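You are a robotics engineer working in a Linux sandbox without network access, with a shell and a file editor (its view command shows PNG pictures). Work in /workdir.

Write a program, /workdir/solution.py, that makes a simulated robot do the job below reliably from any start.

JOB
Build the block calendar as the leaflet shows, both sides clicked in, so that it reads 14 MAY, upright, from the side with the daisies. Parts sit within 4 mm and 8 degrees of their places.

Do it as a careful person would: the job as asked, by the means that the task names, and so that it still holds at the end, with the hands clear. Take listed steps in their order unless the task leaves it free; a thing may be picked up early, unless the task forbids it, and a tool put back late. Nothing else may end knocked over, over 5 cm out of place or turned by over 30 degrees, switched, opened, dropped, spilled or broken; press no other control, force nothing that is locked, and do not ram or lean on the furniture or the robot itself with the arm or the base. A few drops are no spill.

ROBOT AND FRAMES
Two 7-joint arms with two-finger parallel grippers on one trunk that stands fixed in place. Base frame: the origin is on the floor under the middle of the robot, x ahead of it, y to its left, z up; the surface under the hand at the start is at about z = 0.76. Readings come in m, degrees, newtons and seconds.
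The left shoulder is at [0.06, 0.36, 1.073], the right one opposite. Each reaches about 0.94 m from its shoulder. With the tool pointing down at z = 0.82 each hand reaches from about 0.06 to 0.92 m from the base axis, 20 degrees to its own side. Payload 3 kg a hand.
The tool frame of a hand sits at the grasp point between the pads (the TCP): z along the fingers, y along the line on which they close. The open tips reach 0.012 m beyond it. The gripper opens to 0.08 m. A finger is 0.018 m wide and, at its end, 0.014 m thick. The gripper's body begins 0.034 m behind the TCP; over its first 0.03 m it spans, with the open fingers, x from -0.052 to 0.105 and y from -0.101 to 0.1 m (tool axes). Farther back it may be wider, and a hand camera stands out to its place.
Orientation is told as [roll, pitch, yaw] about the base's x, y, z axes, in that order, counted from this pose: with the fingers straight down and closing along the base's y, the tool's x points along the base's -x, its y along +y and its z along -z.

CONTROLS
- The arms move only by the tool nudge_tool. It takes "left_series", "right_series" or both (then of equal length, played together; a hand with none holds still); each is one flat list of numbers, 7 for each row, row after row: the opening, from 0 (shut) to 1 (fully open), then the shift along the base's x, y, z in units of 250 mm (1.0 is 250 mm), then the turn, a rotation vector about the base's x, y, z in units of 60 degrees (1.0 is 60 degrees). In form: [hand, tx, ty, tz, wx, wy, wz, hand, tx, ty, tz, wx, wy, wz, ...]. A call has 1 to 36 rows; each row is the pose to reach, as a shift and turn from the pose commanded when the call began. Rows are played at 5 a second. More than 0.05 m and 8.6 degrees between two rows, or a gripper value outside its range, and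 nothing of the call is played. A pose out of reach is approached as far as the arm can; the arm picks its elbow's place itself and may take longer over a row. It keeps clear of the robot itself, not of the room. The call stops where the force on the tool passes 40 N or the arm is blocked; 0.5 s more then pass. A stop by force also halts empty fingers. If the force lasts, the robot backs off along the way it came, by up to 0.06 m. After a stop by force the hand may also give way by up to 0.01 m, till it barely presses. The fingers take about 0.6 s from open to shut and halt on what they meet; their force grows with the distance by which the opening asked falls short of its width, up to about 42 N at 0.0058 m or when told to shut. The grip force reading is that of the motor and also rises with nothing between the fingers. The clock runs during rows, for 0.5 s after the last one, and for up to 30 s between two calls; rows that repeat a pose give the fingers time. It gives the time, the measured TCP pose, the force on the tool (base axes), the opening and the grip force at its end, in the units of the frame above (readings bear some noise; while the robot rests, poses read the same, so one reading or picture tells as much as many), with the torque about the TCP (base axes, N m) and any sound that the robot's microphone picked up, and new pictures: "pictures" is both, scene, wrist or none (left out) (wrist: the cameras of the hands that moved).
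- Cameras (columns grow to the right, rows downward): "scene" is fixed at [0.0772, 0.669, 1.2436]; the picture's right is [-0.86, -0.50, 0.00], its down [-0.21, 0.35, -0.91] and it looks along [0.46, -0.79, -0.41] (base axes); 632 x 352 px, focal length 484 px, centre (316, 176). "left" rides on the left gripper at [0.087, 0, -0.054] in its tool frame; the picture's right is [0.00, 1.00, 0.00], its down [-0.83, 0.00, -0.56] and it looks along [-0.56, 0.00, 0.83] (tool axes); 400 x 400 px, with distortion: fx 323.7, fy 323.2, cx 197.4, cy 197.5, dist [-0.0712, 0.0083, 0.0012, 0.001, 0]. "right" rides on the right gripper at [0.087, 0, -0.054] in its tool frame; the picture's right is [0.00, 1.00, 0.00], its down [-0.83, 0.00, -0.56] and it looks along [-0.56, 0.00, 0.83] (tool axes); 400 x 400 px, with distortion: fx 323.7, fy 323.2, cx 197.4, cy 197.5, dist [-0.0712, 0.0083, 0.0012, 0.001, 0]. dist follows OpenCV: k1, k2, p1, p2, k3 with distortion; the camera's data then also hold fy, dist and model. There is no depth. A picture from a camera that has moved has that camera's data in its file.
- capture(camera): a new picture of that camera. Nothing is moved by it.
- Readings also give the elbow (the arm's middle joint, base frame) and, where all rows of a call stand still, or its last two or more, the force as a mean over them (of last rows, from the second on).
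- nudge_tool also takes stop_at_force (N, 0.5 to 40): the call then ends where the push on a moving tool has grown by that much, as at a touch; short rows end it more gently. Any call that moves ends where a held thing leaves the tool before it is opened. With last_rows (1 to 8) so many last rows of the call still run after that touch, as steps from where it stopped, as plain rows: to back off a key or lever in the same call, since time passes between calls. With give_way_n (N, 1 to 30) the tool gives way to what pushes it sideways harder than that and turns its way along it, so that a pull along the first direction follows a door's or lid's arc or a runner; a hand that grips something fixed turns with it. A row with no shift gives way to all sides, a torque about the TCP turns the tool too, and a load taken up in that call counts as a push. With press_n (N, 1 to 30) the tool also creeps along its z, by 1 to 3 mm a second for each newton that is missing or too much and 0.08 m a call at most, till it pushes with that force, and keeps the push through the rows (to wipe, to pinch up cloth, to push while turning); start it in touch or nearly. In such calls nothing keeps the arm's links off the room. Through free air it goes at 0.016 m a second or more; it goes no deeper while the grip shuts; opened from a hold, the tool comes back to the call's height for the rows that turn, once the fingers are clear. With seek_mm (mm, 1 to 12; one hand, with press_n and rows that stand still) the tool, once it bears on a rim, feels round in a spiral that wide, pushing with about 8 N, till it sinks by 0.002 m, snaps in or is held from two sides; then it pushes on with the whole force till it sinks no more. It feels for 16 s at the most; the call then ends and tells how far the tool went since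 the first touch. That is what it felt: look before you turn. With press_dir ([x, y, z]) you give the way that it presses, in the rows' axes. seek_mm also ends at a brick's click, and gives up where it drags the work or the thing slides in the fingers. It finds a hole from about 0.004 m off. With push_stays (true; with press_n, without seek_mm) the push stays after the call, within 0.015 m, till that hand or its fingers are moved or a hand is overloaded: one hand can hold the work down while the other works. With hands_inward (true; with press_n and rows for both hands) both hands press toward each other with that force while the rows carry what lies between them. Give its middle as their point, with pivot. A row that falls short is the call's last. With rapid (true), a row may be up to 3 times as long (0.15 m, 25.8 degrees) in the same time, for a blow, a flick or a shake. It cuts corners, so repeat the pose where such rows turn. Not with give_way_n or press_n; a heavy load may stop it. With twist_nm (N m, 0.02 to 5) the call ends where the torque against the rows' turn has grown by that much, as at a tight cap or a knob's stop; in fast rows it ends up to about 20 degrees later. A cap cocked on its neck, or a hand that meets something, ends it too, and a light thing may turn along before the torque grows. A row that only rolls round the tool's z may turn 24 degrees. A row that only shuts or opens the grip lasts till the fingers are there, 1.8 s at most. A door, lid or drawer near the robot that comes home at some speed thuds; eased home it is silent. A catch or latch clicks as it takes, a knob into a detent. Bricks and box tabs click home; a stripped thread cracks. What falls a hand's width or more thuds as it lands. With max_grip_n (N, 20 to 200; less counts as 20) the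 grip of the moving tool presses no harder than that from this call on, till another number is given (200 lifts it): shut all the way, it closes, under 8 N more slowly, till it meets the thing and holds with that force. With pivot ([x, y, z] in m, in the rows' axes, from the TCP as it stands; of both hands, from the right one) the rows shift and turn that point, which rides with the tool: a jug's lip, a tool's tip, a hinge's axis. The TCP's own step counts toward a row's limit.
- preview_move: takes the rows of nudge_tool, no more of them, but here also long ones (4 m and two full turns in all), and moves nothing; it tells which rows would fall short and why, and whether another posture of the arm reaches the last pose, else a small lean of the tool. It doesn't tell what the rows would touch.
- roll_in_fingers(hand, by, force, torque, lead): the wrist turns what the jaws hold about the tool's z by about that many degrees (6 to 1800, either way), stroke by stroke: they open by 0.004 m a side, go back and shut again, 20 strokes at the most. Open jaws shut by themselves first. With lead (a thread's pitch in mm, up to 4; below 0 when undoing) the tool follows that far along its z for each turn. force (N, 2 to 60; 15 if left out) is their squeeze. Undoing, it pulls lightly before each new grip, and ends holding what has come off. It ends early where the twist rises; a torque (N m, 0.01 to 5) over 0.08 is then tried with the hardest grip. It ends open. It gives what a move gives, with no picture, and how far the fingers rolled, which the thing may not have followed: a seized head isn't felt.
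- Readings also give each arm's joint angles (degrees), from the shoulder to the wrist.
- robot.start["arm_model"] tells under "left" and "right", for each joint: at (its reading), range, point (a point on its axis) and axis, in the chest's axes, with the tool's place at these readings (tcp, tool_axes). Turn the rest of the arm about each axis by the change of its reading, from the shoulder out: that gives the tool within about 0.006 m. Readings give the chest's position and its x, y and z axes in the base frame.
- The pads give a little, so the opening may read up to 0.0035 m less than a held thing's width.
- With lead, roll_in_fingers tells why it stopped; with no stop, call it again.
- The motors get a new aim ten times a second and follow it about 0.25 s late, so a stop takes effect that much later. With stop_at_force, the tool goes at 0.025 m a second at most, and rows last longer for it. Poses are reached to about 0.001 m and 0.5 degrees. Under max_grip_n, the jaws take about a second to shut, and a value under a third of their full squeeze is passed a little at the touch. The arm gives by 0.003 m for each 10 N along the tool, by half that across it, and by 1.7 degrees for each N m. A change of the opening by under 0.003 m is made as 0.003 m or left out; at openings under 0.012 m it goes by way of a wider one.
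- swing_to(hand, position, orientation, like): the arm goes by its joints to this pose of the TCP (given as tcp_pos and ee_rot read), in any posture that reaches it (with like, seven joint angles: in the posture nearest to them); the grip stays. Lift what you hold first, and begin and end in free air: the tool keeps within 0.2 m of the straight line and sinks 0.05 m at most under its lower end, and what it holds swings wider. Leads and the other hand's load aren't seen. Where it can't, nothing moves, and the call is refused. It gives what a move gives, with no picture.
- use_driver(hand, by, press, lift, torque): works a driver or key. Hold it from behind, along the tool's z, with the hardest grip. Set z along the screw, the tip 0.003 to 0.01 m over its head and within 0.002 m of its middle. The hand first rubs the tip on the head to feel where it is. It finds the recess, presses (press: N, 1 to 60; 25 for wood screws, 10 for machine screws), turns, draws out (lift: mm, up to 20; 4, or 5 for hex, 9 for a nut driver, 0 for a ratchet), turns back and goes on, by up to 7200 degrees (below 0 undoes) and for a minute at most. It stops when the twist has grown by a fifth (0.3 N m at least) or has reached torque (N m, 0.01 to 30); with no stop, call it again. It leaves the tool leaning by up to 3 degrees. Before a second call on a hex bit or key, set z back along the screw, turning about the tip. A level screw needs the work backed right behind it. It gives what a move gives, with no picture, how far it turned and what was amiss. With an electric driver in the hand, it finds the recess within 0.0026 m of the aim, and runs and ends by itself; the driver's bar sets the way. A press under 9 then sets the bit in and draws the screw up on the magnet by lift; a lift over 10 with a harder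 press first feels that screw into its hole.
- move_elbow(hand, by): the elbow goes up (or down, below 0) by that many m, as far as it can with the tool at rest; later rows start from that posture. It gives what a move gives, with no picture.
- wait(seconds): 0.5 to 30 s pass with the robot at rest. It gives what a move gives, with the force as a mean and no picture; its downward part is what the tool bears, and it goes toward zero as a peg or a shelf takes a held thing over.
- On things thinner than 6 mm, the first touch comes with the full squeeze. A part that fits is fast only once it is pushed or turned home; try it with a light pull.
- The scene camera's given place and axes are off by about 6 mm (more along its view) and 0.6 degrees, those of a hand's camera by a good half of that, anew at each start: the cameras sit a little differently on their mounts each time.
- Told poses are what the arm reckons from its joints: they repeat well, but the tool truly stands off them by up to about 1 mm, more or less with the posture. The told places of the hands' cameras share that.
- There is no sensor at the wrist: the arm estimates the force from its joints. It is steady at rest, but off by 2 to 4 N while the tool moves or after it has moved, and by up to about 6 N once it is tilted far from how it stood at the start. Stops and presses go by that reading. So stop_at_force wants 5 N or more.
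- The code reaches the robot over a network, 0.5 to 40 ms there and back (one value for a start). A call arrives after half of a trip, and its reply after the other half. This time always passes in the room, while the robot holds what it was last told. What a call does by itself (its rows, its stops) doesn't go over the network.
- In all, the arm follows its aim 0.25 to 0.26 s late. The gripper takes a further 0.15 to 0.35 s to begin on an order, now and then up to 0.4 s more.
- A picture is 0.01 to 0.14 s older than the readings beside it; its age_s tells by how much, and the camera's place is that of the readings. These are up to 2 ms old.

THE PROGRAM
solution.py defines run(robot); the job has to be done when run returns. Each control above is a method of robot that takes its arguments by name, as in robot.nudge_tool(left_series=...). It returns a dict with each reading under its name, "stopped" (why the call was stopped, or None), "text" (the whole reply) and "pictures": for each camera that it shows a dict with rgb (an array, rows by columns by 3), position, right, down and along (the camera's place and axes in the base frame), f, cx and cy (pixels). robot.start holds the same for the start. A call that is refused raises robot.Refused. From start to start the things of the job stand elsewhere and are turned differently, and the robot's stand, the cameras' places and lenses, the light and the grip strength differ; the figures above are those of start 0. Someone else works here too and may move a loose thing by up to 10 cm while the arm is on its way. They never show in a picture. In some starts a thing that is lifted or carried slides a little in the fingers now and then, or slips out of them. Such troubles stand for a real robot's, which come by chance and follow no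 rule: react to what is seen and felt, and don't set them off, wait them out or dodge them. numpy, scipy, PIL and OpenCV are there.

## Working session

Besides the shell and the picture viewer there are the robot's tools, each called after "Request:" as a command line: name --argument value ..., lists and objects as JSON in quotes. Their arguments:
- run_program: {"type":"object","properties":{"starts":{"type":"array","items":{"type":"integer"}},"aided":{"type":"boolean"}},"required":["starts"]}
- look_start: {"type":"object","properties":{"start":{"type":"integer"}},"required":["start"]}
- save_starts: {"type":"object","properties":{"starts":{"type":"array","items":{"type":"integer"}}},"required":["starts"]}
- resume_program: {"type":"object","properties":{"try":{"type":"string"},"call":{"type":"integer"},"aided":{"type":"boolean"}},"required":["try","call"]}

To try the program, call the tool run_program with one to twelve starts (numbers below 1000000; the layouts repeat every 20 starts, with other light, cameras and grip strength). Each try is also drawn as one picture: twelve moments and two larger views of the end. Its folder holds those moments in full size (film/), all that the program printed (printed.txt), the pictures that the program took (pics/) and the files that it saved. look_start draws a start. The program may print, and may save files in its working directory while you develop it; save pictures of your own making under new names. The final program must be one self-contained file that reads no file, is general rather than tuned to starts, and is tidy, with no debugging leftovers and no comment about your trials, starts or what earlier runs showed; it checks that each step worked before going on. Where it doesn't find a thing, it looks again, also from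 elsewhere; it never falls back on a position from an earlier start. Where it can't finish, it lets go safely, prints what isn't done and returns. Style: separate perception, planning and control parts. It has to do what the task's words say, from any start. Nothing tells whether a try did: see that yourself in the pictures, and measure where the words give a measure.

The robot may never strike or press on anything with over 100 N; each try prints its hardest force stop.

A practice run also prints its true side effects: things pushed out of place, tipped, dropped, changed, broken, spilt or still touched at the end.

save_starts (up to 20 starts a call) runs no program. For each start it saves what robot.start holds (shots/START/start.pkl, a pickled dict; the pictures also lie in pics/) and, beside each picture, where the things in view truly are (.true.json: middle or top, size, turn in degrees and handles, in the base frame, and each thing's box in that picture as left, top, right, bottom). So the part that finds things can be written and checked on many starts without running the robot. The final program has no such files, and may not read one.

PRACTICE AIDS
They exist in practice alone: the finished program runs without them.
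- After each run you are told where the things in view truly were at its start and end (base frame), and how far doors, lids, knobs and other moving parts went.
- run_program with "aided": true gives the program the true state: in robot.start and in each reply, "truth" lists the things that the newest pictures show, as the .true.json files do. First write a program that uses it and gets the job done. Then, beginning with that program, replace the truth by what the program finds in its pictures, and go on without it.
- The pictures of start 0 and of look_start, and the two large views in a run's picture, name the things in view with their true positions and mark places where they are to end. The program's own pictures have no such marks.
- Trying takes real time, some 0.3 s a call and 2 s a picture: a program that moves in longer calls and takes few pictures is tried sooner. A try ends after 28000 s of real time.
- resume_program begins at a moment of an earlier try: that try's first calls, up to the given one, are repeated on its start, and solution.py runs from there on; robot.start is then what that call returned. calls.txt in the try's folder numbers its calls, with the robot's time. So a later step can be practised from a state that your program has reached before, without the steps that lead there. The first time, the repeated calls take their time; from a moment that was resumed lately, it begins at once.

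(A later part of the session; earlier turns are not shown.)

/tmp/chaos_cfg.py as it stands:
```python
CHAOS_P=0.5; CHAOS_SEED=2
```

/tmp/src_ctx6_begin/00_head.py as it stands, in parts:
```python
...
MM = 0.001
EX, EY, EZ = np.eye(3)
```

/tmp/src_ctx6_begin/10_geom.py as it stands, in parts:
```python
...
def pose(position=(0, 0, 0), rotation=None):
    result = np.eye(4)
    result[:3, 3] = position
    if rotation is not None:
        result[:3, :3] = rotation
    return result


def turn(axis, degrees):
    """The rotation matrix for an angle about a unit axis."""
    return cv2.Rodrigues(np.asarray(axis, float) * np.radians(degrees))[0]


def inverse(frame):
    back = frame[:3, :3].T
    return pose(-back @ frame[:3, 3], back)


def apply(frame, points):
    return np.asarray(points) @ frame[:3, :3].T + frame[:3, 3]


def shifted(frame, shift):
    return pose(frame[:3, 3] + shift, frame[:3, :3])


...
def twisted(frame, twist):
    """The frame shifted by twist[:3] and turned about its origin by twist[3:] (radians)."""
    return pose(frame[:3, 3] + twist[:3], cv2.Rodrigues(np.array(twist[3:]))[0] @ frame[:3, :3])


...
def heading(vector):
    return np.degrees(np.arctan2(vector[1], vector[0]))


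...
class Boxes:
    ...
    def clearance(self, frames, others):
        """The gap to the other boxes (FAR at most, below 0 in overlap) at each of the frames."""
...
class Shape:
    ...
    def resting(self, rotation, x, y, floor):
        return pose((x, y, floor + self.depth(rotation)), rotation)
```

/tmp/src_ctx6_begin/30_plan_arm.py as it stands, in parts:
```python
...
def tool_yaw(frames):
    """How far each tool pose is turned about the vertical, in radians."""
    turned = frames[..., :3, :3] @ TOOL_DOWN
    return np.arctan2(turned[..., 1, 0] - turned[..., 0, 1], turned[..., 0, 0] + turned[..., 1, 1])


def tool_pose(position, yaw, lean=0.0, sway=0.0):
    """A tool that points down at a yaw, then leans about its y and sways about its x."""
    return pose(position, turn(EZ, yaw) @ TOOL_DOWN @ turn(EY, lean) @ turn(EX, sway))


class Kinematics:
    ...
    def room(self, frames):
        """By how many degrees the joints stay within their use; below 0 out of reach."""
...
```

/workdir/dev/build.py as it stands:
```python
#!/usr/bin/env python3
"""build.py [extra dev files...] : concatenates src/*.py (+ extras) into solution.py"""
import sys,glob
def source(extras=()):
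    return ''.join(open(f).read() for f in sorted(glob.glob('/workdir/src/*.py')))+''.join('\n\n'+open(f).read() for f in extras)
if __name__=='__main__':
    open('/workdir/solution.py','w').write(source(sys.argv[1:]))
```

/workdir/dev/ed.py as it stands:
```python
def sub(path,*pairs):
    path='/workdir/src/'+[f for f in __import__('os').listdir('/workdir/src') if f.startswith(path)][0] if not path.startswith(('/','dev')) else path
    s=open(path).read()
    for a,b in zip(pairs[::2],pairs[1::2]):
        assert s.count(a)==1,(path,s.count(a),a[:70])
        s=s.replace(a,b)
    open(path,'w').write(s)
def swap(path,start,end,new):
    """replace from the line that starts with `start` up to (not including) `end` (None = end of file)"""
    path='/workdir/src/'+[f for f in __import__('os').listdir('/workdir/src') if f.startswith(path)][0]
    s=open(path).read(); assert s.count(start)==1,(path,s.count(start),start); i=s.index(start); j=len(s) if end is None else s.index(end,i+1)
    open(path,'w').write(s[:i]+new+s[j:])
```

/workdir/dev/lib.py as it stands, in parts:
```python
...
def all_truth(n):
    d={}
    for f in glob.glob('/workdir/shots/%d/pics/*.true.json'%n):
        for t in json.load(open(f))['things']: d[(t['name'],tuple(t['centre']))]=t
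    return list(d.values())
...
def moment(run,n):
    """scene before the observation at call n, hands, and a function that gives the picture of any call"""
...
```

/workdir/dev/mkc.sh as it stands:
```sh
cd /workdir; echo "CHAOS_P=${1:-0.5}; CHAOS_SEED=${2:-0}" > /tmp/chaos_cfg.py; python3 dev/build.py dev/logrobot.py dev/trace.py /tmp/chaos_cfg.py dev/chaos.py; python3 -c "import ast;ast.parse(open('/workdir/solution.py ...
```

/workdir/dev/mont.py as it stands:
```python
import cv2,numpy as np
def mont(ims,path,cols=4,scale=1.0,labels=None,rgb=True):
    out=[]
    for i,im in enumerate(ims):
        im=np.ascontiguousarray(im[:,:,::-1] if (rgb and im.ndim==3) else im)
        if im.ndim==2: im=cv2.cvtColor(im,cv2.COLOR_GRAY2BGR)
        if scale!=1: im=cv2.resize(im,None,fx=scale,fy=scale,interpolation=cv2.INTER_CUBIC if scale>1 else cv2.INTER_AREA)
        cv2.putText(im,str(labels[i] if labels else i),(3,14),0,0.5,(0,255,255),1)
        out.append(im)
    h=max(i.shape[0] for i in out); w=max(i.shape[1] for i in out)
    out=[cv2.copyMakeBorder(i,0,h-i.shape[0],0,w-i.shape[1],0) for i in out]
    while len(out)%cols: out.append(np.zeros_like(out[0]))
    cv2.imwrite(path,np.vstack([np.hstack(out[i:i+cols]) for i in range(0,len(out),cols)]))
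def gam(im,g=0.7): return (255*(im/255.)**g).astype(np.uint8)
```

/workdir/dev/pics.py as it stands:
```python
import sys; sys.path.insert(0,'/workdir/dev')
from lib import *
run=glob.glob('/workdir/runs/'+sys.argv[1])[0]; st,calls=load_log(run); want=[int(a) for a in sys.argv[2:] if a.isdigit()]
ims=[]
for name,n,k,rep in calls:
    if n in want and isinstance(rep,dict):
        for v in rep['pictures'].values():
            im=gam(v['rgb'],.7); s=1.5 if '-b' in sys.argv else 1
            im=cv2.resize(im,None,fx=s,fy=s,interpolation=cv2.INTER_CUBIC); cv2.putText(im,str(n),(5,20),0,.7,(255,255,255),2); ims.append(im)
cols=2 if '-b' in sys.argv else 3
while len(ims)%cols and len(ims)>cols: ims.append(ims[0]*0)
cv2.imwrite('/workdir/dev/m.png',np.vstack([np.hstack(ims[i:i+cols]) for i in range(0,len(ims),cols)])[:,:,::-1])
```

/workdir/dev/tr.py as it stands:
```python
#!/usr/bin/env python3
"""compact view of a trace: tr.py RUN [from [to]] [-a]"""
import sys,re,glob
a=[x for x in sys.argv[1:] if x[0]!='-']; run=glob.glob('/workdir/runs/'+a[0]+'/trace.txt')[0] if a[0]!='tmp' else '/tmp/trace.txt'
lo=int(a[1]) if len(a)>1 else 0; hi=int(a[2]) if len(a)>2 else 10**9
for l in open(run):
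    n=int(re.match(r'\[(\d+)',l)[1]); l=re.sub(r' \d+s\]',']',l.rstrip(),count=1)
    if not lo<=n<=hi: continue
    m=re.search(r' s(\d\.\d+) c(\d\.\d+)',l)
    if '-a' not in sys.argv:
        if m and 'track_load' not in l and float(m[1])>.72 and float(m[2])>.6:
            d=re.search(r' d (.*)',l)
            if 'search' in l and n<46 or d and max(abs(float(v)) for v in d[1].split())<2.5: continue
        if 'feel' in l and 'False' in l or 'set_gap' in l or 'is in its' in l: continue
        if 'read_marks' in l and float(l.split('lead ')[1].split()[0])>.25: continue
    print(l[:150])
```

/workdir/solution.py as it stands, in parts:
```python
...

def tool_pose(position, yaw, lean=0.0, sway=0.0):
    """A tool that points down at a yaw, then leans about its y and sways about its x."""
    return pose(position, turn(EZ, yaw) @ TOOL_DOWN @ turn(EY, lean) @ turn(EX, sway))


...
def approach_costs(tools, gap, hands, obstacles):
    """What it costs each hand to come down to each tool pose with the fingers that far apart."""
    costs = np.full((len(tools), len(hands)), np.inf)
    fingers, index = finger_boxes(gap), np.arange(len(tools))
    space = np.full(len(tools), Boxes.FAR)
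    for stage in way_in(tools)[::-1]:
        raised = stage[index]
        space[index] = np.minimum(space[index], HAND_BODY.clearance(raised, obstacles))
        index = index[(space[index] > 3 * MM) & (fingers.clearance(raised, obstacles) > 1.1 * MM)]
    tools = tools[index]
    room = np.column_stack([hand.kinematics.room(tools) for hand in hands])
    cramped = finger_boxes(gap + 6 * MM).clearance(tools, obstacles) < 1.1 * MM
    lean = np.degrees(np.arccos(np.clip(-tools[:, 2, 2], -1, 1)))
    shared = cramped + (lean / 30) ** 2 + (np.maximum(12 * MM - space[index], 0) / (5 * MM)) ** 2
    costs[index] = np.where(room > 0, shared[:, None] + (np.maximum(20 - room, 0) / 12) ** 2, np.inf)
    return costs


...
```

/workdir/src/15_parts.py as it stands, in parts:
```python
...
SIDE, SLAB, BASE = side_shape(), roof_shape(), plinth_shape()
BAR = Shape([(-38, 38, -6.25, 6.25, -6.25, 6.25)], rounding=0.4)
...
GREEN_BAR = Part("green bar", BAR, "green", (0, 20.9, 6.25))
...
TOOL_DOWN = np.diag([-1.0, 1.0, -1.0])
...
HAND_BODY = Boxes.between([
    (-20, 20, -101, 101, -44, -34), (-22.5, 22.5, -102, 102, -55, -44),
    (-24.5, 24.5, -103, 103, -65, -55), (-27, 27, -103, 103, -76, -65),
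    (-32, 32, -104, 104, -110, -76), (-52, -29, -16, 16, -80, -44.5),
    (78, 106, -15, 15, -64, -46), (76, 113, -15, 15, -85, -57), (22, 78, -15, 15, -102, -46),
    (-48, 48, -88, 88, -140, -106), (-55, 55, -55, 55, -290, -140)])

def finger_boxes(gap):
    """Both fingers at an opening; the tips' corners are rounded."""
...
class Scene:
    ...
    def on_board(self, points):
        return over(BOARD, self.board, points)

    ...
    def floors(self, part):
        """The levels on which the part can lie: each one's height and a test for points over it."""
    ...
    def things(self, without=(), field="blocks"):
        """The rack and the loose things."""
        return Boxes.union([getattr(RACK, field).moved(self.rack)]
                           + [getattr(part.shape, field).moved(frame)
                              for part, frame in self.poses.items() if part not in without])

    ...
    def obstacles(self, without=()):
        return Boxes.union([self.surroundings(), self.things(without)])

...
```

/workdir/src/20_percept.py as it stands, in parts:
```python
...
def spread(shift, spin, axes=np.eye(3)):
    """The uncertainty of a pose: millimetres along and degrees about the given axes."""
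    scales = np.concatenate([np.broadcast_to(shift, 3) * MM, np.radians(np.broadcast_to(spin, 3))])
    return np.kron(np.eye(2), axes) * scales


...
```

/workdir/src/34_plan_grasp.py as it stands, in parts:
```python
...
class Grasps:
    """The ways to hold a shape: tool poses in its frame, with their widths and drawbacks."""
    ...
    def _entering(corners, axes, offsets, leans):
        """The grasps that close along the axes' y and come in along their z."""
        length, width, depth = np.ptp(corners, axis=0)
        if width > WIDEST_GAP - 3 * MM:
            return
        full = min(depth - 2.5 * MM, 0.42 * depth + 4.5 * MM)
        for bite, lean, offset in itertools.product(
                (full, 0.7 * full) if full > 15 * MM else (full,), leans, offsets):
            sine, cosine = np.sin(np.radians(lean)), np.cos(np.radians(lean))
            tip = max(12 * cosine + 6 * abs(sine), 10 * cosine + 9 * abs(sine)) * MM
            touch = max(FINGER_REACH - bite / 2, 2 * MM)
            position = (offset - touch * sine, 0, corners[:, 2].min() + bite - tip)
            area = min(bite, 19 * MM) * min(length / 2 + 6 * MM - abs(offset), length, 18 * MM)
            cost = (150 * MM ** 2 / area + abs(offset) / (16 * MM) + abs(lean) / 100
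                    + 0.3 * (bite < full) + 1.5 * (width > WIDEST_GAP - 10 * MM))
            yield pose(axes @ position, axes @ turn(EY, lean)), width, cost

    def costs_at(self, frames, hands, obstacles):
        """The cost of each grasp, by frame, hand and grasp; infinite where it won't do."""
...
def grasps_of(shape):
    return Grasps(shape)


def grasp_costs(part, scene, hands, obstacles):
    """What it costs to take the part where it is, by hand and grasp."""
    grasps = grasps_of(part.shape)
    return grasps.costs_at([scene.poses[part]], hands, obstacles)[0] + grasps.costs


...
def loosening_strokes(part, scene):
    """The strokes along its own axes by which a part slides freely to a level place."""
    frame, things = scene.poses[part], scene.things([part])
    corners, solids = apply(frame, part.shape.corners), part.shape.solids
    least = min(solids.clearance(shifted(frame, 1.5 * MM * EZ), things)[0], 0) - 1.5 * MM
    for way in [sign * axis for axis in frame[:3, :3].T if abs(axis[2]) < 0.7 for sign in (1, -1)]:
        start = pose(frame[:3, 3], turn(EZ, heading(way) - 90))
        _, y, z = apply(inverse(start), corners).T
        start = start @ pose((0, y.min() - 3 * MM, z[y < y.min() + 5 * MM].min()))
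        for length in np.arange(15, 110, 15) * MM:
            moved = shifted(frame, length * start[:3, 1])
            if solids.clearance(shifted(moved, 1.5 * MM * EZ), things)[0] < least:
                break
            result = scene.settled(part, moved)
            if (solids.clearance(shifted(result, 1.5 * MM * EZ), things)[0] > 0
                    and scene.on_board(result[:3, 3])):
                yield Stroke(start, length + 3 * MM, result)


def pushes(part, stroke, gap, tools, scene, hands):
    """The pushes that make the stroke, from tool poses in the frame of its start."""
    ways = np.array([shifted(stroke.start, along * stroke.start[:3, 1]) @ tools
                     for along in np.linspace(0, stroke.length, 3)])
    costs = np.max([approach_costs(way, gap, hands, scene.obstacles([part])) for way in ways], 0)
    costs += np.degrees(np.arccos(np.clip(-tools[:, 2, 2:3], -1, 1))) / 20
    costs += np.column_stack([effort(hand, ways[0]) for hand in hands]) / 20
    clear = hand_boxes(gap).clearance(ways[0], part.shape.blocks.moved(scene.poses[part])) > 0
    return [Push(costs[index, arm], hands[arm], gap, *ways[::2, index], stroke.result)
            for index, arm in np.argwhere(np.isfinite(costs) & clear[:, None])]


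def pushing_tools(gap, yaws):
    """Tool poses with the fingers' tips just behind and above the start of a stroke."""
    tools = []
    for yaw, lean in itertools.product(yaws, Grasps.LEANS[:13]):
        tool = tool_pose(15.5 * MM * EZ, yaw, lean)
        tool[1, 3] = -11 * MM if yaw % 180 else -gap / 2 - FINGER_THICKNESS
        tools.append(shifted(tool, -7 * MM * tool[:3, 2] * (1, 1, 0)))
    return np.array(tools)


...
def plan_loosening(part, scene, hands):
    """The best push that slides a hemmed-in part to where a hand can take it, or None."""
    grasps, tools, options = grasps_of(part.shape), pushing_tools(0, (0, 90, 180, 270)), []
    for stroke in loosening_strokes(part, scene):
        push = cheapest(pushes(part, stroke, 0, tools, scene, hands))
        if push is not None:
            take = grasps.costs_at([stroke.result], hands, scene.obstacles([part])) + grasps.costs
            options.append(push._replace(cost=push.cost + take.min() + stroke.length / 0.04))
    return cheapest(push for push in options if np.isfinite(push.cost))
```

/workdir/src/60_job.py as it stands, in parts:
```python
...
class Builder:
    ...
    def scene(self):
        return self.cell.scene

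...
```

```bash
cd /workdir; (python3 dev/plan_all.py g 0 1 2 3 4 5 6 7 8 9 > /tmp/pa1.txt 2>&1 &  python3 dev/plan_all.py g 10 11 12 13 14 15 16 17 18 19 > /tmp/pa2.txt 2>&1; wait); cat /tmp/pa1.txt /tmp/pa2.txt | cut -c1-220
```

```text
0
   right side ASIDE yellow bar r w76 y   6 t 0->y  -0 t 0 c2.8+0.0 4s | r w8 y   0 t 0->y   0 t 0 c0.7+0.0 2s
   green bar  NO PLAN green bar take 1.0 put inf
   orange bar NO PLAN orange bar take 3.5 put inf
   yellow bar NO PLAN yellow bar take 0.9 put inf
1
   green bar  NO PLAN green bar take 0.9 put inf
   orange bar NO PLAN orange bar take 1.3 put inf
   yellow bar NO PLAN yellow bar take 0.9 put inf
2
   green bar  NO PLAN green bar take 2.8 put inf
   orange bar NO PLAN orange bar take 0.9 put inf
   yellow bar NO PLAN yellow bar take 0.9 put inf
3
   green bar  NO PLAN green bar take 1.3 put inf
   orange bar NO PLAN orange bar take 0.9 put inf
   yellow bar NO PLAN yellow bar take 0.9 put inf
4
   green bar  NO PLAN green bar take 0.9 put inf
   orange bar NO PLAN orange bar take 0.9 put inf
   yellow bar NO PLAN yellow bar take 0.9 put inf
5
   green bar  NO PLAN green bar take 0.9 put inf
   orange bar NO PLAN orange bar take 0.9 put inf
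   yellow bar NO PLAN yellow bar take 0.9 put inf
6
   green bar  NO PLAN green bar take 0.9 put inf
   orange bar NO PLAN orange bar take 0.9 put inf
   yellow bar NO PLAN yellow bar take 1.0 put inf
7
   green bar  NO PLAN green bar take 0.9 put inf
   orange bar NO PLAN orange bar take 1.0 put inf
   yellow bar NO PLAN yellow bar take 0.9 put inf
8
   right side ASIDE roof l w50 y -83 t 0->y -90 t 0 c1.1+0.0 5s | r w8 y   0 t30->y   0 t30 c2.8+1.0 2s
   green bar  NO PLAN green bar take 0.9 put inf
   orange bar NO PLAN orange bar take 0.9 put inf
   yellow bar NO PLAN yellow bar take 0.9 put inf
9
   green bar  NO PLAN green bar take 0.9 put inf
   orange bar NO PLAN orange bar take 2.8 put inf
   yellow bar NO PLAN yellow bar take 0.9 put inf
10
   green bar  NO PLAN green bar take 0.9 put inf
   orange bar NO PLAN orange bar take 0.9 put inf
   yellow bar NO PLAN yellow bar take 0.9 put inf
11
   green bar  NO PLAN green bar take 0.9 put inf
   orange bar NO PLAN orange bar take 1.1 put inf
   yellow bar NO PLAN yellow bar take 1.0 put inf
12
   green bar  NO PLAN green bar take inf put inf
   orange bar NO PLAN orange bar take 1.6 put inf
   yellow bar NO PLAN yellow bar take 1.0 put inf
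13
   green bar  NO PLAN green bar take 0.9 put inf
   orange bar NO PLAN orange bar take 0.9 put inf
   yellow bar NO PLAN yellow bar take 0.9 put inf
14
   green bar  NO PLAN green bar take 0.9 put inf
   orange bar NO PLAN orange bar take 1.0 put inf
   yellow bar NO PLAN yellow bar take 0.9 put inf
15
   green bar  NO PLAN green bar take 0.9 put inf
   orange bar NO PLAN orange bar take 0.9 put inf
   yellow bar NO PLAN yellow bar take 0.9 put inf
16
   green bar  NO PLAN green bar take 0.9 put inf
   orange bar NO PLAN orange bar take 1.6 put inf
   yellow bar NO PLAN yellow bar take 0.9 put inf
17
   green bar  NO PLAN green bar take 0.9 put inf
   orange bar NO PLAN orange bar take 1.1 put inf
   yellow bar NO PLAN yellow bar take 0.9 put inf
18
   right side ASIDE blue cube r w38 y  15 t 0->y   0 t 0 c0.4+0.0 5s | l w8 y   0 t 0->y   0 t 0 c0.7+0.0 2s
   green bar  NO PLAN green bar take 0.9 put inf
   orange bar NO PLAN orange bar take 3.1 put inf
   yellow bar NO PLAN yellow bar take 0.9 put inf
19
   green bar  NO PLAN green bar take 0.9 put inf
   orange bar NO PLAN orange bar take 2.3 put inf
   yellow bar NO PLAN yellow bar take 0.9 put inf
```

```bash
cd /workdir; cat > /tmp/c8.py <<'EOF'
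exec(open('/workdir/dev/lib.py').read())
E=SIDE.edges; t=np.linspace(0,1,15)[:,None]; PT=(E[:,:1]+t*(E[:,1:]-E[:,:1])).reshape(-1,3)
R=[]
for run in sorted(glob.glob('runs/02[4-9]*')):
    if not os.path.exists(run+'/scenes.pkl'): continue
    S=[];f=open(run+'/scenes.pkl','rb')
    try:
        while True: S.append(pickle.load(f))
    except EOFError: pass
    f=open(run+'/log.pkl','rb'); pickle.load(f)
    try:
      while True:
        name,n,k,rep=pickle.load(f)
        if name!='nudge_tool' or not isinstance(rep,dict): continue
        s=[s for s in S if s[0]<=n]
        if not s: continue
        s=s[-1]; h='left' if 'left_series' in k else 'right'
        T=pose(rep[h+'_tcp_pos'],Rotation.from_euler('xyz',rep[h+'_ee_rot'],degrees=True).as_matrix()@TOOL_DOWN)
        for nm in ('left side','right side'):
            if nm in s[3]:
                p=apply(inverse(T)@s[2][nm],PT)*1000
                p=p[(p[:,0]>22)&(p[:,0]<80)&(np.abs(p[:,1])<16)&(p[:,2]<-42)]
                if len(p):
                    q=p[np.argmin(p[:,2])]; R.append((q[2],q[0],p[:,0].max(),np.abs(p[:,1]).min(),bool(rep['stopped']),run[5:],n))
    except EOFError: pass
R.sort()
print(len(R))
for r in R[:400:12]: print('z %.0f x %.0f xmax %.0f |y|min %.0f'%r[:4],*r[4:])
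EOF
python3 /tmp/c8.py
```

```text
220
z -65 x 38 xmax 39 |y|min 0 False 028_start5 223
z -60 x 37 xmax 38 |y|min 1 False 029_start21 481
z -60 x 42 xmax 42 |y|min 0 False 028_start17 267
z -60 x 41 xmax 41 |y|min 0 False 028_start11 263
z -59 x 40 xmax 40 |y|min 0 False 026_start6 132
z -59 x 40 xmax 40 |y|min 0 False 027_start14 167
z -59 x 41 xmax 41 |y|min 0 False 027_start11 205
z -59 x 40 xmax 40 |y|min 0 False 027_start14 102
z -59 x 37 xmax 37 |y|min 0 False 027_start9 199
z -59 x 37 xmax 37 |y|min 0 False 027_start9 200
z -59 x 41 xmax 41 |y|min 0 True 027_start15 214
z -59 x 41 xmax 41 |y|min 0 False 026_start7 238
z -58 x 40 xmax 40 |y|min 0 False 028_start5 257
z -58 x 40 xmax 40 |y|min 0 False 027_start16 167
z -58 x 41 xmax 41 |y|min 0 False 029_start28 173
z -58 x 35 xmax 35 |y|min 0 False 024_start10 150
z -57 x 39 xmax 39 |y|min 0 False 026_start6 163
z -55 x 41 xmax 41 |y|min 5 False 026_start5 168
z -46 x 28 xmax 38 |y|min 7 True 028_start7 173
```

```bash
cd /workdir; python3 - <<'EOF'
exec(open('/workdir/dev/ed.py').read())
sub('15_','''    (78, 106, -15, 15, -64, -46), (76, 113, -15, 15, -85, -57), (22, 78, -15, 15, -102, -46),
''','''    (54, 106, -15, 15, -64, -46), (54, 113, -15, 15, -85, -57), (30, 78, -6, 6, -102, -74),
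''')
EOF
(python3 dev/plan_all.py g 0 1 2 3 4 5 6 7 8 9 > /tmp/pa1.txt 2>&1 &  python3 dev/plan_all.py g 10 11 12 13 14 15 16 17 18 19 > /tmp/pa2.txt 2>&1; wait); cat /tmp/pa1.txt /tmp/pa2.txt | cut -c1-220 | tr '\n' ';'
```

```text
0;   right side ASIDE yellow bar r w76 y   6 t 0->y  -0 t 0 c2.8+0.0 4s | r w8 y   0 t 0->y   0 t 0 c0.7+0.0 2s;1;2;3;4;5;6;7;8;   right side ASIDE roof l w50 y -83 t 0->y -90 t 0 c1.1+0.0 5s | r w8 y   0 t30->y   0 t30 c2.8+1.0 2s;9;10;   green bar  r w12 y 124 t 8->y 105 t 8 c1.0+0.7 4s | NO PUSH blue cube | True;11;12;   green bar  NO PLAN green bar take inf put 0.7;13;14;15;16;17;18;   right side ASIDE blue cube r w38 y  15 t 0->y   0 t 0 c0.4+0.0 5s | l w8 y   0 t 0->y   0 t 0 c0.7+0.0 2s;19;
```

```bash
cd /workdir; cat > /tmp/c9.py <<'EOF'
exec(open('/workdir/dev/lib.py').read())
d=lambda T:'%s yaw %.0f tilt %.0f'%(T[:3,3].round(3),np.degrees(tool_yaw(T)),np.degrees(np.arccos(-T[2,2])))
for n in (98,104):
    sc,H,pic=moment('026_start12',n); part=GREEN_BAR; print(sc.gift_box is not None, (inverse(sc.board)@sc.poses[part])[:3,3], heading((inverse(sc.board)@sc.poses[part])[:,0]))
    print(grasp_costs(part,sc,H,sc.obstacles([part])).min())
    p=plan_loosening(part,sc,H); print(p and (p.cost,p.hand.name,d(p.start),d(p.end)))
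print(sc.gift_box is not None and (inverse(sc.board)@sc.gift_box).round(3))
EOF
python3 /tmp/c9.py; python3 dev/tr.py 026_start12 92 125 | cut -c1-180
```

```text
False [0.293 0.15  0.   ] -178.99332326855162
inf
None
True [0.293 0.15  0.001] -179.02522045147103
inf
None
[[-1.    -0.008 -0.003  0.371]
 [ 0.008 -1.     0.     0.225]
 [-0.003  0.     1.     0.093]
 [ 0.     0.     0.     1.   ]]
[92] sits green bar False off 293.7 95.1 -21.3 -0.0 -0.0 1.4
[98] search_gift_box s0.51 c0.77 v1.00 n136 at (array([ 0.8696, -0.2595,  0.8585]), np.float64(89.59641576012187))
[98] >> Trying again: there is no way to move the green bar.
[100] track green bar s0.69 c0.99 v1.00 n28 d 0.2 -0.5 0.0 -0.0 -0.0 -0.5
[100] search green bar s0.83 c0.99 v1.00 n28 dbt0.00 at [ 0.794 -0.181  0.766]
[100] track green bar s0.69 c0.99 v1.00 n28 d 0.6 -0.6 -0.7 0.2 2.0 0.2
[102] track green bar s0.72 c1.00 v1.00 n27 d 0.8 -0.8 -0.6 0.3 2.0 0.3
[102] search green bar s0.85 c1.00 v1.00 n28 dbt0.00 at [ 0.794 -0.182  0.767]
[102] track green bar s0.91 c1.00 v1.00 n29 d -0.8 -0.2 1.0 -1.0 -2.5 -1.0
[102] track green bar s0.92 c0.99 v1.00 n58 d -0.5 0.5 0.6 -2.7 -0.6 -2.5
[102] search_tumbled green bar s0.92 c0.99 v1.00 n58 n=2 at [ 0.793 -0.182  0.768] tilt 7 d -0.5 0.5 0.6 -2.7 -0.6 -2.5
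[102] sits green bar False off 294.1 93.2 -18.8 5.5 -3.9 -2.3
[102] TRANSFER green bar right w76 [ 0.  4. 10.] [ 0.788 -0.181  0.778] yaw 179 tilt 43 -> [ 0.563 -0.039  0.784] yaw 180 tilt 17 False
[105] track green bar s0.92 c0.89 v1.00 n32 d 1.6 0.1 -2.5 3.8 5.6 3.2
[105] >> Trying again: there is no room for the fingers at the green bar.
[107] track green bar s0.62 c0.58 v1.00 n36 d -0.2 -0.1 -0.1 0.0 0.0 0.3
[107] search green bar s0.64 c0.71 v1.00 n36 dbt0.00 at [ 0.794 -0.163  0.767]
[107] track green bar s0.64 c0.68 v1.00 n35 d -0.2 2.6 -0.9 0.4 -0.3 -0.1
[110] track green bar s0.54 c0.74 v1.00 n28 d 0.4 -0.0 -0.0 0.0 -0.0 -0.4
[110] search green bar s0.75 c0.99 v1.00 n29 dbt0.00 at [ 0.794 -0.182  0.766]
[110] track green bar s0.72 c0.99 v1.00 n29 d 0.3 0.0 -0.4 -0.1 1.1 -0.1
[111] track green bar s0.72 c0.99 v1.00 n29 d 0.0 0.0 0.0 -0.0 0.0 -0.0
[111] search green bar s0.75 c0.99 v1.00 n29 dbt0.00 at [ 0.794 -0.182  0.766]
[111] sits green bar False off 294.1 94.9 -21.3 -0.0 -0.0 0.9
[111] TRANSFER green bar right w76 [ 0.  9. 10.] [ 0.786 -0.182  0.776] yaw -179 tilt 44 -> [ 0.559 -0.039  0.786] yaw 180 tilt 24 False
[122] track_load green bar s0.96 c0.99 v1.00 n46 d(tool) 4.3 -0.0 -2.3 0.2 -10.6 -0.2
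[124] track_load green bar s0.95 c0.99 v1.00 n33 d(tool) 0.3 0.0 -0.2 -0.0 0.0 0.1
[125] feel right True z 0.7839 err -0.6 0.6 4.5 0.0 0.2 0.0 F [0.1, 0.7, 1.5]
```

```bash
cd /workdir; python3 - <<'EOF'
exec(open('/workdir/dev/lib.py').read())
for n in (12,32):
    for t in all_truth(n):
        if 'green' in t['name'] or 'board' in t['name'] or 'gift' in t['name']: print(n,t['name'],t['centre'],t.get('yaw'),t.get('size'))
EOF
python3 dev/pics.py 026_start12 96 98 100 102 105 111
```

```text
12 green month bar [0.795, -0.183, 0.766] -88.0 [0.076, 0.012, 0.012]
12 teal work board [0.645, 0.11, 0.77] -90.0 [0.62, 0.26, 0.02]
32 green month bar [0.795, -0.183, 0.766] -88.0 [0.076, 0.012, 0.012]
32 teal work board [0.645, 0.11, 0.77] -90.0 [0.62, 0.26, 0.02]
32 gift box [0.87, -0.26, 0.808] -90.0 [0.131, 0.131, 0.097]
```

View /workdir/dev/m.png

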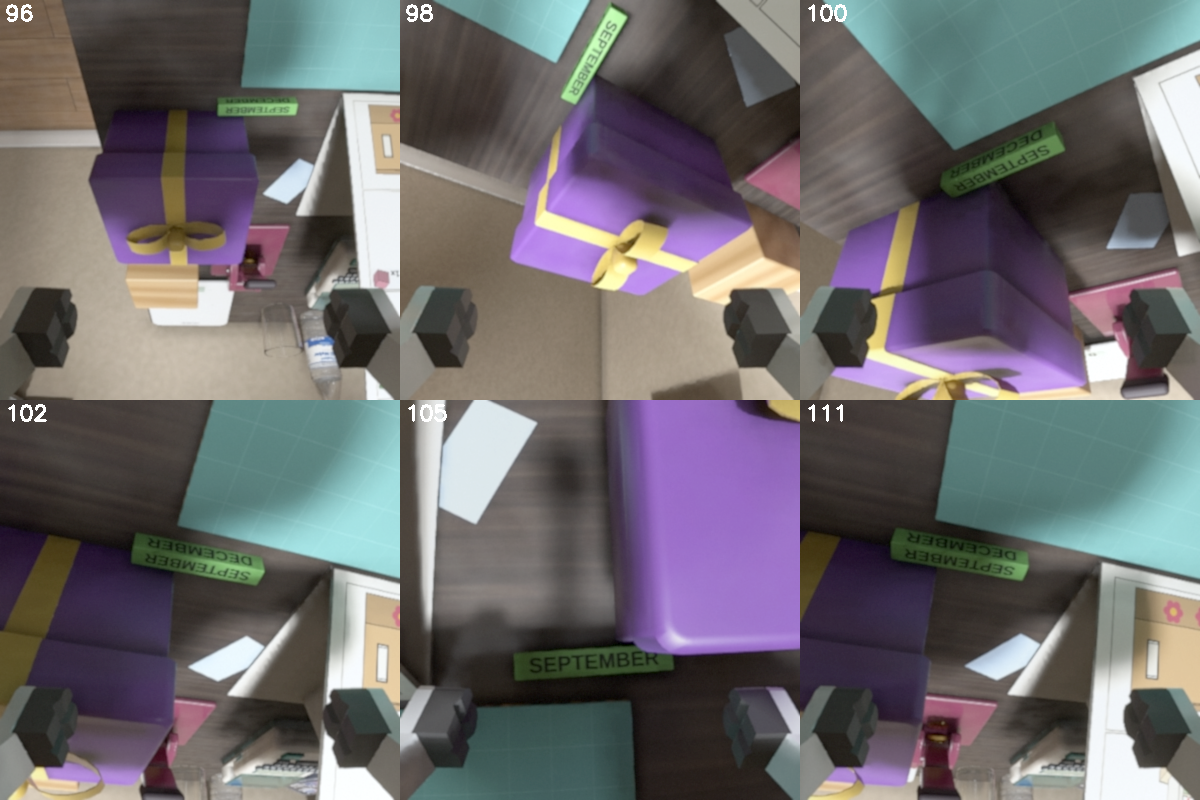

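```bash
cd /workdir; python3 - <<'EOF'
exec(open('/workdir/dev/ed.py').read())
sub('15_','''    (54, 106, -15, 15, -64, -46), (54, 113, -15, 15, -85, -57), (30, 78, -6, 6, -102, -74),
''','''    (78, 106, -15, 15, -64, -46), (76, 113, -15, 15, -85, -57), (30, 78, -6, 6, -102, -74),
''')
sub('34_','''                    and scene.on_board(result[:3, 3])):
''','''                    and any(covers(result[:3, 3]) for _, covers in scene.floors(part))):
''','''            if (solids.clearance(shifted(result, 1.5 * MM * EZ), things)[0] > 0
''','''            if (solids.clearance(shifted(result, 1.5 * MM * EZ), things)[0] > 0
''','''    frame, things = scene.poses[part], scene.things([part])
    corners, solids''','''    frame, things = scene.poses[part], scene.obstacles([part])
    corners, solids''')
EOF
cat > /tmp/c9.py <<'EOF'
exec(open('/workdir/dev/lib.py').read())
d=lambda T:'%s yaw %.0f tilt %.0f'%(T[:3,3].round(3),np.degrees(tool_yaw(T)),np.degrees(np.arccos(-T[2,2])))
sc,H,pic=moment('026_start12',111); part=GREEN_BAR; B=sc.poses[part]; G=sc.gift_box; rng=np.random.default_rng(0); g=grasps_of(BAR)
B=BAR.resting(turn(EZ,-88),.7945,-.1825,sc.floor-.006)
for i in range(10):
    s=i>0
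    sc.poses[part]=twisted(B,s*spread((1,1,0),(0,0,.7))@rng.normal(size=6)); sc.gift_box=twisted(G,s*spread((1.5,1.5,1),(0,0,.7))@rng.normal(size=6))
    c=grasp_costs(part,sc,H,sc.obstacles([part])); h,k=np.unravel_index(c.argmin(),c.shape)
    p=plan_loosening(part,sc,H)
    print('%.1f'%c.min(),np.isfinite(c).sum(),g.widths[k],d(sc.poses[part]@g.tools[k]),'|',p and ('%.1f'%p.cost,d(p.start),((p.end-p.start)[:3,3]*1000).round()))
EOF
python3 /tmp/c9.py
```

```text
9.8 1 0.076 [ 0.786 -0.183  0.775] yaw -178 tilt 44 | None
8.8 2 0.076 [ 0.787 -0.183  0.775] yaw -178 tilt 44 | None
inf 0 0.0125 [ 0.795 -0.182  0.774] yaw 92 tilt 0 | None
10.0 1 0.076 [ 0.785 -0.183  0.775] yaw -177 tilt 44 | None
inf 0 0.0125 [ 0.796 -0.181  0.774] yaw 92 tilt 0 | None
9.2 2 0.076 [ 0.789 -0.184  0.775] yaw -178 tilt 44 | None
9.9 1 0.076 [ 0.787 -0.184  0.775] yaw -177 tilt 44 | None
9.6 1 0.076 [ 0.784 -0.182  0.775] yaw -177 tilt 44 | None
10.4 1 0.076 [ 0.786 -0.184  0.775] yaw -177 tilt 44 | None
inf 0 0.0125 [ 0.792 -0.182  0.774] yaw 92 tilt 0 | None
```

```bash
cd /workdir; python3 - <<'EOF'
exec(open('/workdir/dev/ed.py').read())
sub('34_','(full, 0.7 * full) if full > 15 * MM else (full,)','(full, 0.7 * full) if full > 9 * MM else (full,)')
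EOF
python3 /tmp/c9.py
```

```text
9.4 4 0.076 [ 0.785 -0.183  0.778] yaw -178 tilt 44 | None
8.2 6 0.076 [ 0.786 -0.183  0.778] yaw -178 tilt 44 | None
9.4 3 0.076 [ 0.785 -0.183  0.778] yaw -178 tilt 44 | None
8.4 4 0.076 [ 0.788 -0.183  0.778] yaw -177 tilt 44 | None
12.1 1 0.076 [ 0.783 -0.182  0.776] yaw -178 tilt 46 | None
8.5 7 0.076 [ 0.788 -0.184  0.778] yaw -178 tilt 44 | None
9.5 4 0.076 [ 0.786 -0.184  0.778] yaw -177 tilt 44 | None
9.2 3 0.076 [ 0.784 -0.182  0.778] yaw -177 tilt 37 | None
9.8 3 0.076 [ 0.785 -0.184  0.778] yaw -177 tilt 44 | None
8.9 2 0.076 [ 0.786 -0.182  0.778] yaw -178 tilt 44 | None
```

```bash
cd /workdir; python3 - <<'EOF'
exec(open('/workdir/dev/ed.py').read())
sub('34_','''    for yaw, lean in itertools.product(yaws, Grasps.LEANS[:13]):
        tool = tool_pose(15.5 * MM * EZ, yaw, lean)
''','''    for yaw, lean, aside in itertools.product(yaws, Grasps.LEANS, asides):
        tool = tool_pose((aside, 0, 15.5 * MM), yaw, lean)
''','def pushing_tools(gap, yaws):','def pushing_tools(gap, yaws, asides=(0,)):',
'''    grasps, tools, options = grasps_of(part.shape), pushing_tools(0, (0, 90, 180, 270)), []
''','''    grasps, options = grasps_of(part.shape), []
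    tools = pushing_tools(0, (0, 90, 180, 270), (0, 7 * MM, -7 * MM))
''','''    costs += np.degrees(np.arccos(np.clip(-tools[:, 2, 2:3], -1, 1))) / 20
''','''    costs += (np.degrees(np.arccos(np.clip(-tools[:, 2, 2:3], -1, 1))) / 20
              + np.abs(tools[:, 0, 3:] + 7 * MM * tools[:, 0, 2:3]) / (10 * MM))
''')
EOF
python3 /tmp/c9.py
```

```text
9.4 4 0.076 [ 0.785 -0.183  0.778] yaw -178 tilt 44 | None
8.2 6 0.076 [ 0.786 -0.183  0.778] yaw -178 tilt 44 | None
9.4 3 0.076 [ 0.785 -0.183  0.778] yaw -178 tilt 44 | None
8.4 4 0.076 [ 0.788 -0.183  0.778] yaw -177 tilt 44 | None
12.1 1 0.076 [ 0.783 -0.182  0.776] yaw -178 tilt 46 | None
8.5 7 0.076 [ 0.788 -0.184  0.778] yaw -178 tilt 44 | None
9.5 4 0.076 [ 0.786 -0.184  0.778] yaw -177 tilt 44 | None
9.2 3 0.076 [ 0.784 -0.182  0.778] yaw -177 tilt 37 | None
9.8 3 0.076 [ 0.785 -0.184  0.778] yaw -177 tilt 44 | None
8.9 2 0.076 [ 0.786 -0.182  0.778] yaw -178 tilt 44 | None
```

```bash
cd /workdir; cat > /tmp/c10.py <<'EOF'
exec(open('/workdir/dev/lib.py').read())
d=lambda T:'%s yaw %.0f tilt %.0f'%(T[:3,3].round(3),np.degrees(tool_yaw(T)),np.degrees(np.arccos(-T[2,2])))
sc,H,pic=moment('026_start12',111); part=GREEN_BAR; g=grasps_of(BAR)
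sc.poses[part]=BAR.resting(turn(EZ,-88),.7945,-.1825,sc.floor-.006)
tools = pushing_tools(0, (0, 90, 180, 270), (0, 7 * MM, -7 * MM)); ob=sc.obstacles([part])
for s in loosening_strokes(part,sc):
    P=pushes(part,s,0,tools,sc,H); print(s.start[:3,1].round(1),round(s.length,3),len(P),(g.costs_at([s.result],H,ob)+g.costs).min())
    if s.length<.02 and s.start[1,1]>.9:
        W=s.start@tools; f=finger_boxes(0).clearance(W,ob); b=HAND_BODY.clearance(W,ob); k=np.argsort(-np.minimum(f,b-.002))[:4]
        for i in k: print('   ',d(W[i]),round(f[i]*1000,1),round(b[i]*1000,1),H[1].kinematics.room(W[i]))
EOF
python3 /tmp/c10.py
```

```text
[ 0. -1.  0.] 0.018 10 inf
[ 0. -1.  0.] 0.033 10 inf
[ 0. -1.  0.] 0.048 2 inf
[-0.  1.  0.] 0.018 0 5.453512697397689
    [ 0.784 -0.238  0.775] yaw -178 tilt 51 2.2 3.1 [-5.794]
    [ 0.791 -0.238  0.775] yaw -178 tilt 51 -0.8 -2.4 [-4.836]
    [ 0.798 -0.237  0.775] yaw -178 tilt 51 -7.7 -7.8 [-3.865]
    [ 0.786 -0.238  0.775] yaw 2 tilt 30 2.1 -9.1 [23.586]
[-0.  1.  0.] 0.033 0 inf
```

```bash
cd /workdir; python3 - <<'EOF'
exec(open('/workdir/dev/ed.py').read())
sub('34_','''    for yaw, lean, aside in itertools.product(yaws, Grasps.LEANS, asides):
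        tool = tool_pose((aside, 0, 15.5 * MM), yaw, lean)
''','''    for yaw, lean in itertools.product(yaws, Grasps.LEANS[:13]):
        tool = tool_pose(15.5 * MM * EZ, yaw, lean)
''','def pushing_tools(gap, yaws, asides=(0,)):','def pushing_tools(gap, yaws):',
'''    grasps, options = grasps_of(part.shape), []
    tools = pushing_tools(0, (0, 90, 180, 270), (0, 7 * MM, -7 * MM))
''','''    grasps, tools, options = grasps_of(part.shape), pushing_tools(0, (0, 90, 180, 270)), []
''','''    costs += (np.degrees(np.arccos(np.clip(-tools[:, 2, 2:3], -1, 1))) / 20
              + np.abs(tools[:, 0, 3:] + 7 * MM * tools[:, 0, 2:3]) / (10 * MM))
''','''    costs += lean_of(tools)[:, None] / 20
''','''    lean = np.degrees(np.arccos(np.clip(-tools[:, 2, 2], -1, 1)))
    shared = cramped + (lean / 30) ** 2 + (np.maximum(12 * MM - space[index], 0) / (5 * MM)) ** 2
    costs[index] = np.where(room > 0, shared[:, None] + (np.maximum(20 - room, 0) / 12) ** 2, np.inf)
''','''    shared = cramped + (lean_of(tools) / 30) ** 2 + ((12 - space[index] / MM).clip(0) / 5) ** 2
    costs[index] = np.where(room > 0, shared[:, None] + ((20 - room).clip(0) / 12) ** 2, np.inf)
''')
sub('30_','''def tool_pose(''','''def lean_of(frames):
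    """By how many degrees each tool pose is off pointing straight down."""
    return np.degrees(np.arccos(np.clip(-frames[..., 2, 2], -1, 1)))


def tool_pose(''')
EOF
sh dev/mkc.sh 0.5 0; python3 -m pyflakes solution.py | head -5
```

```text
python3.13: No module named pyflakes
```

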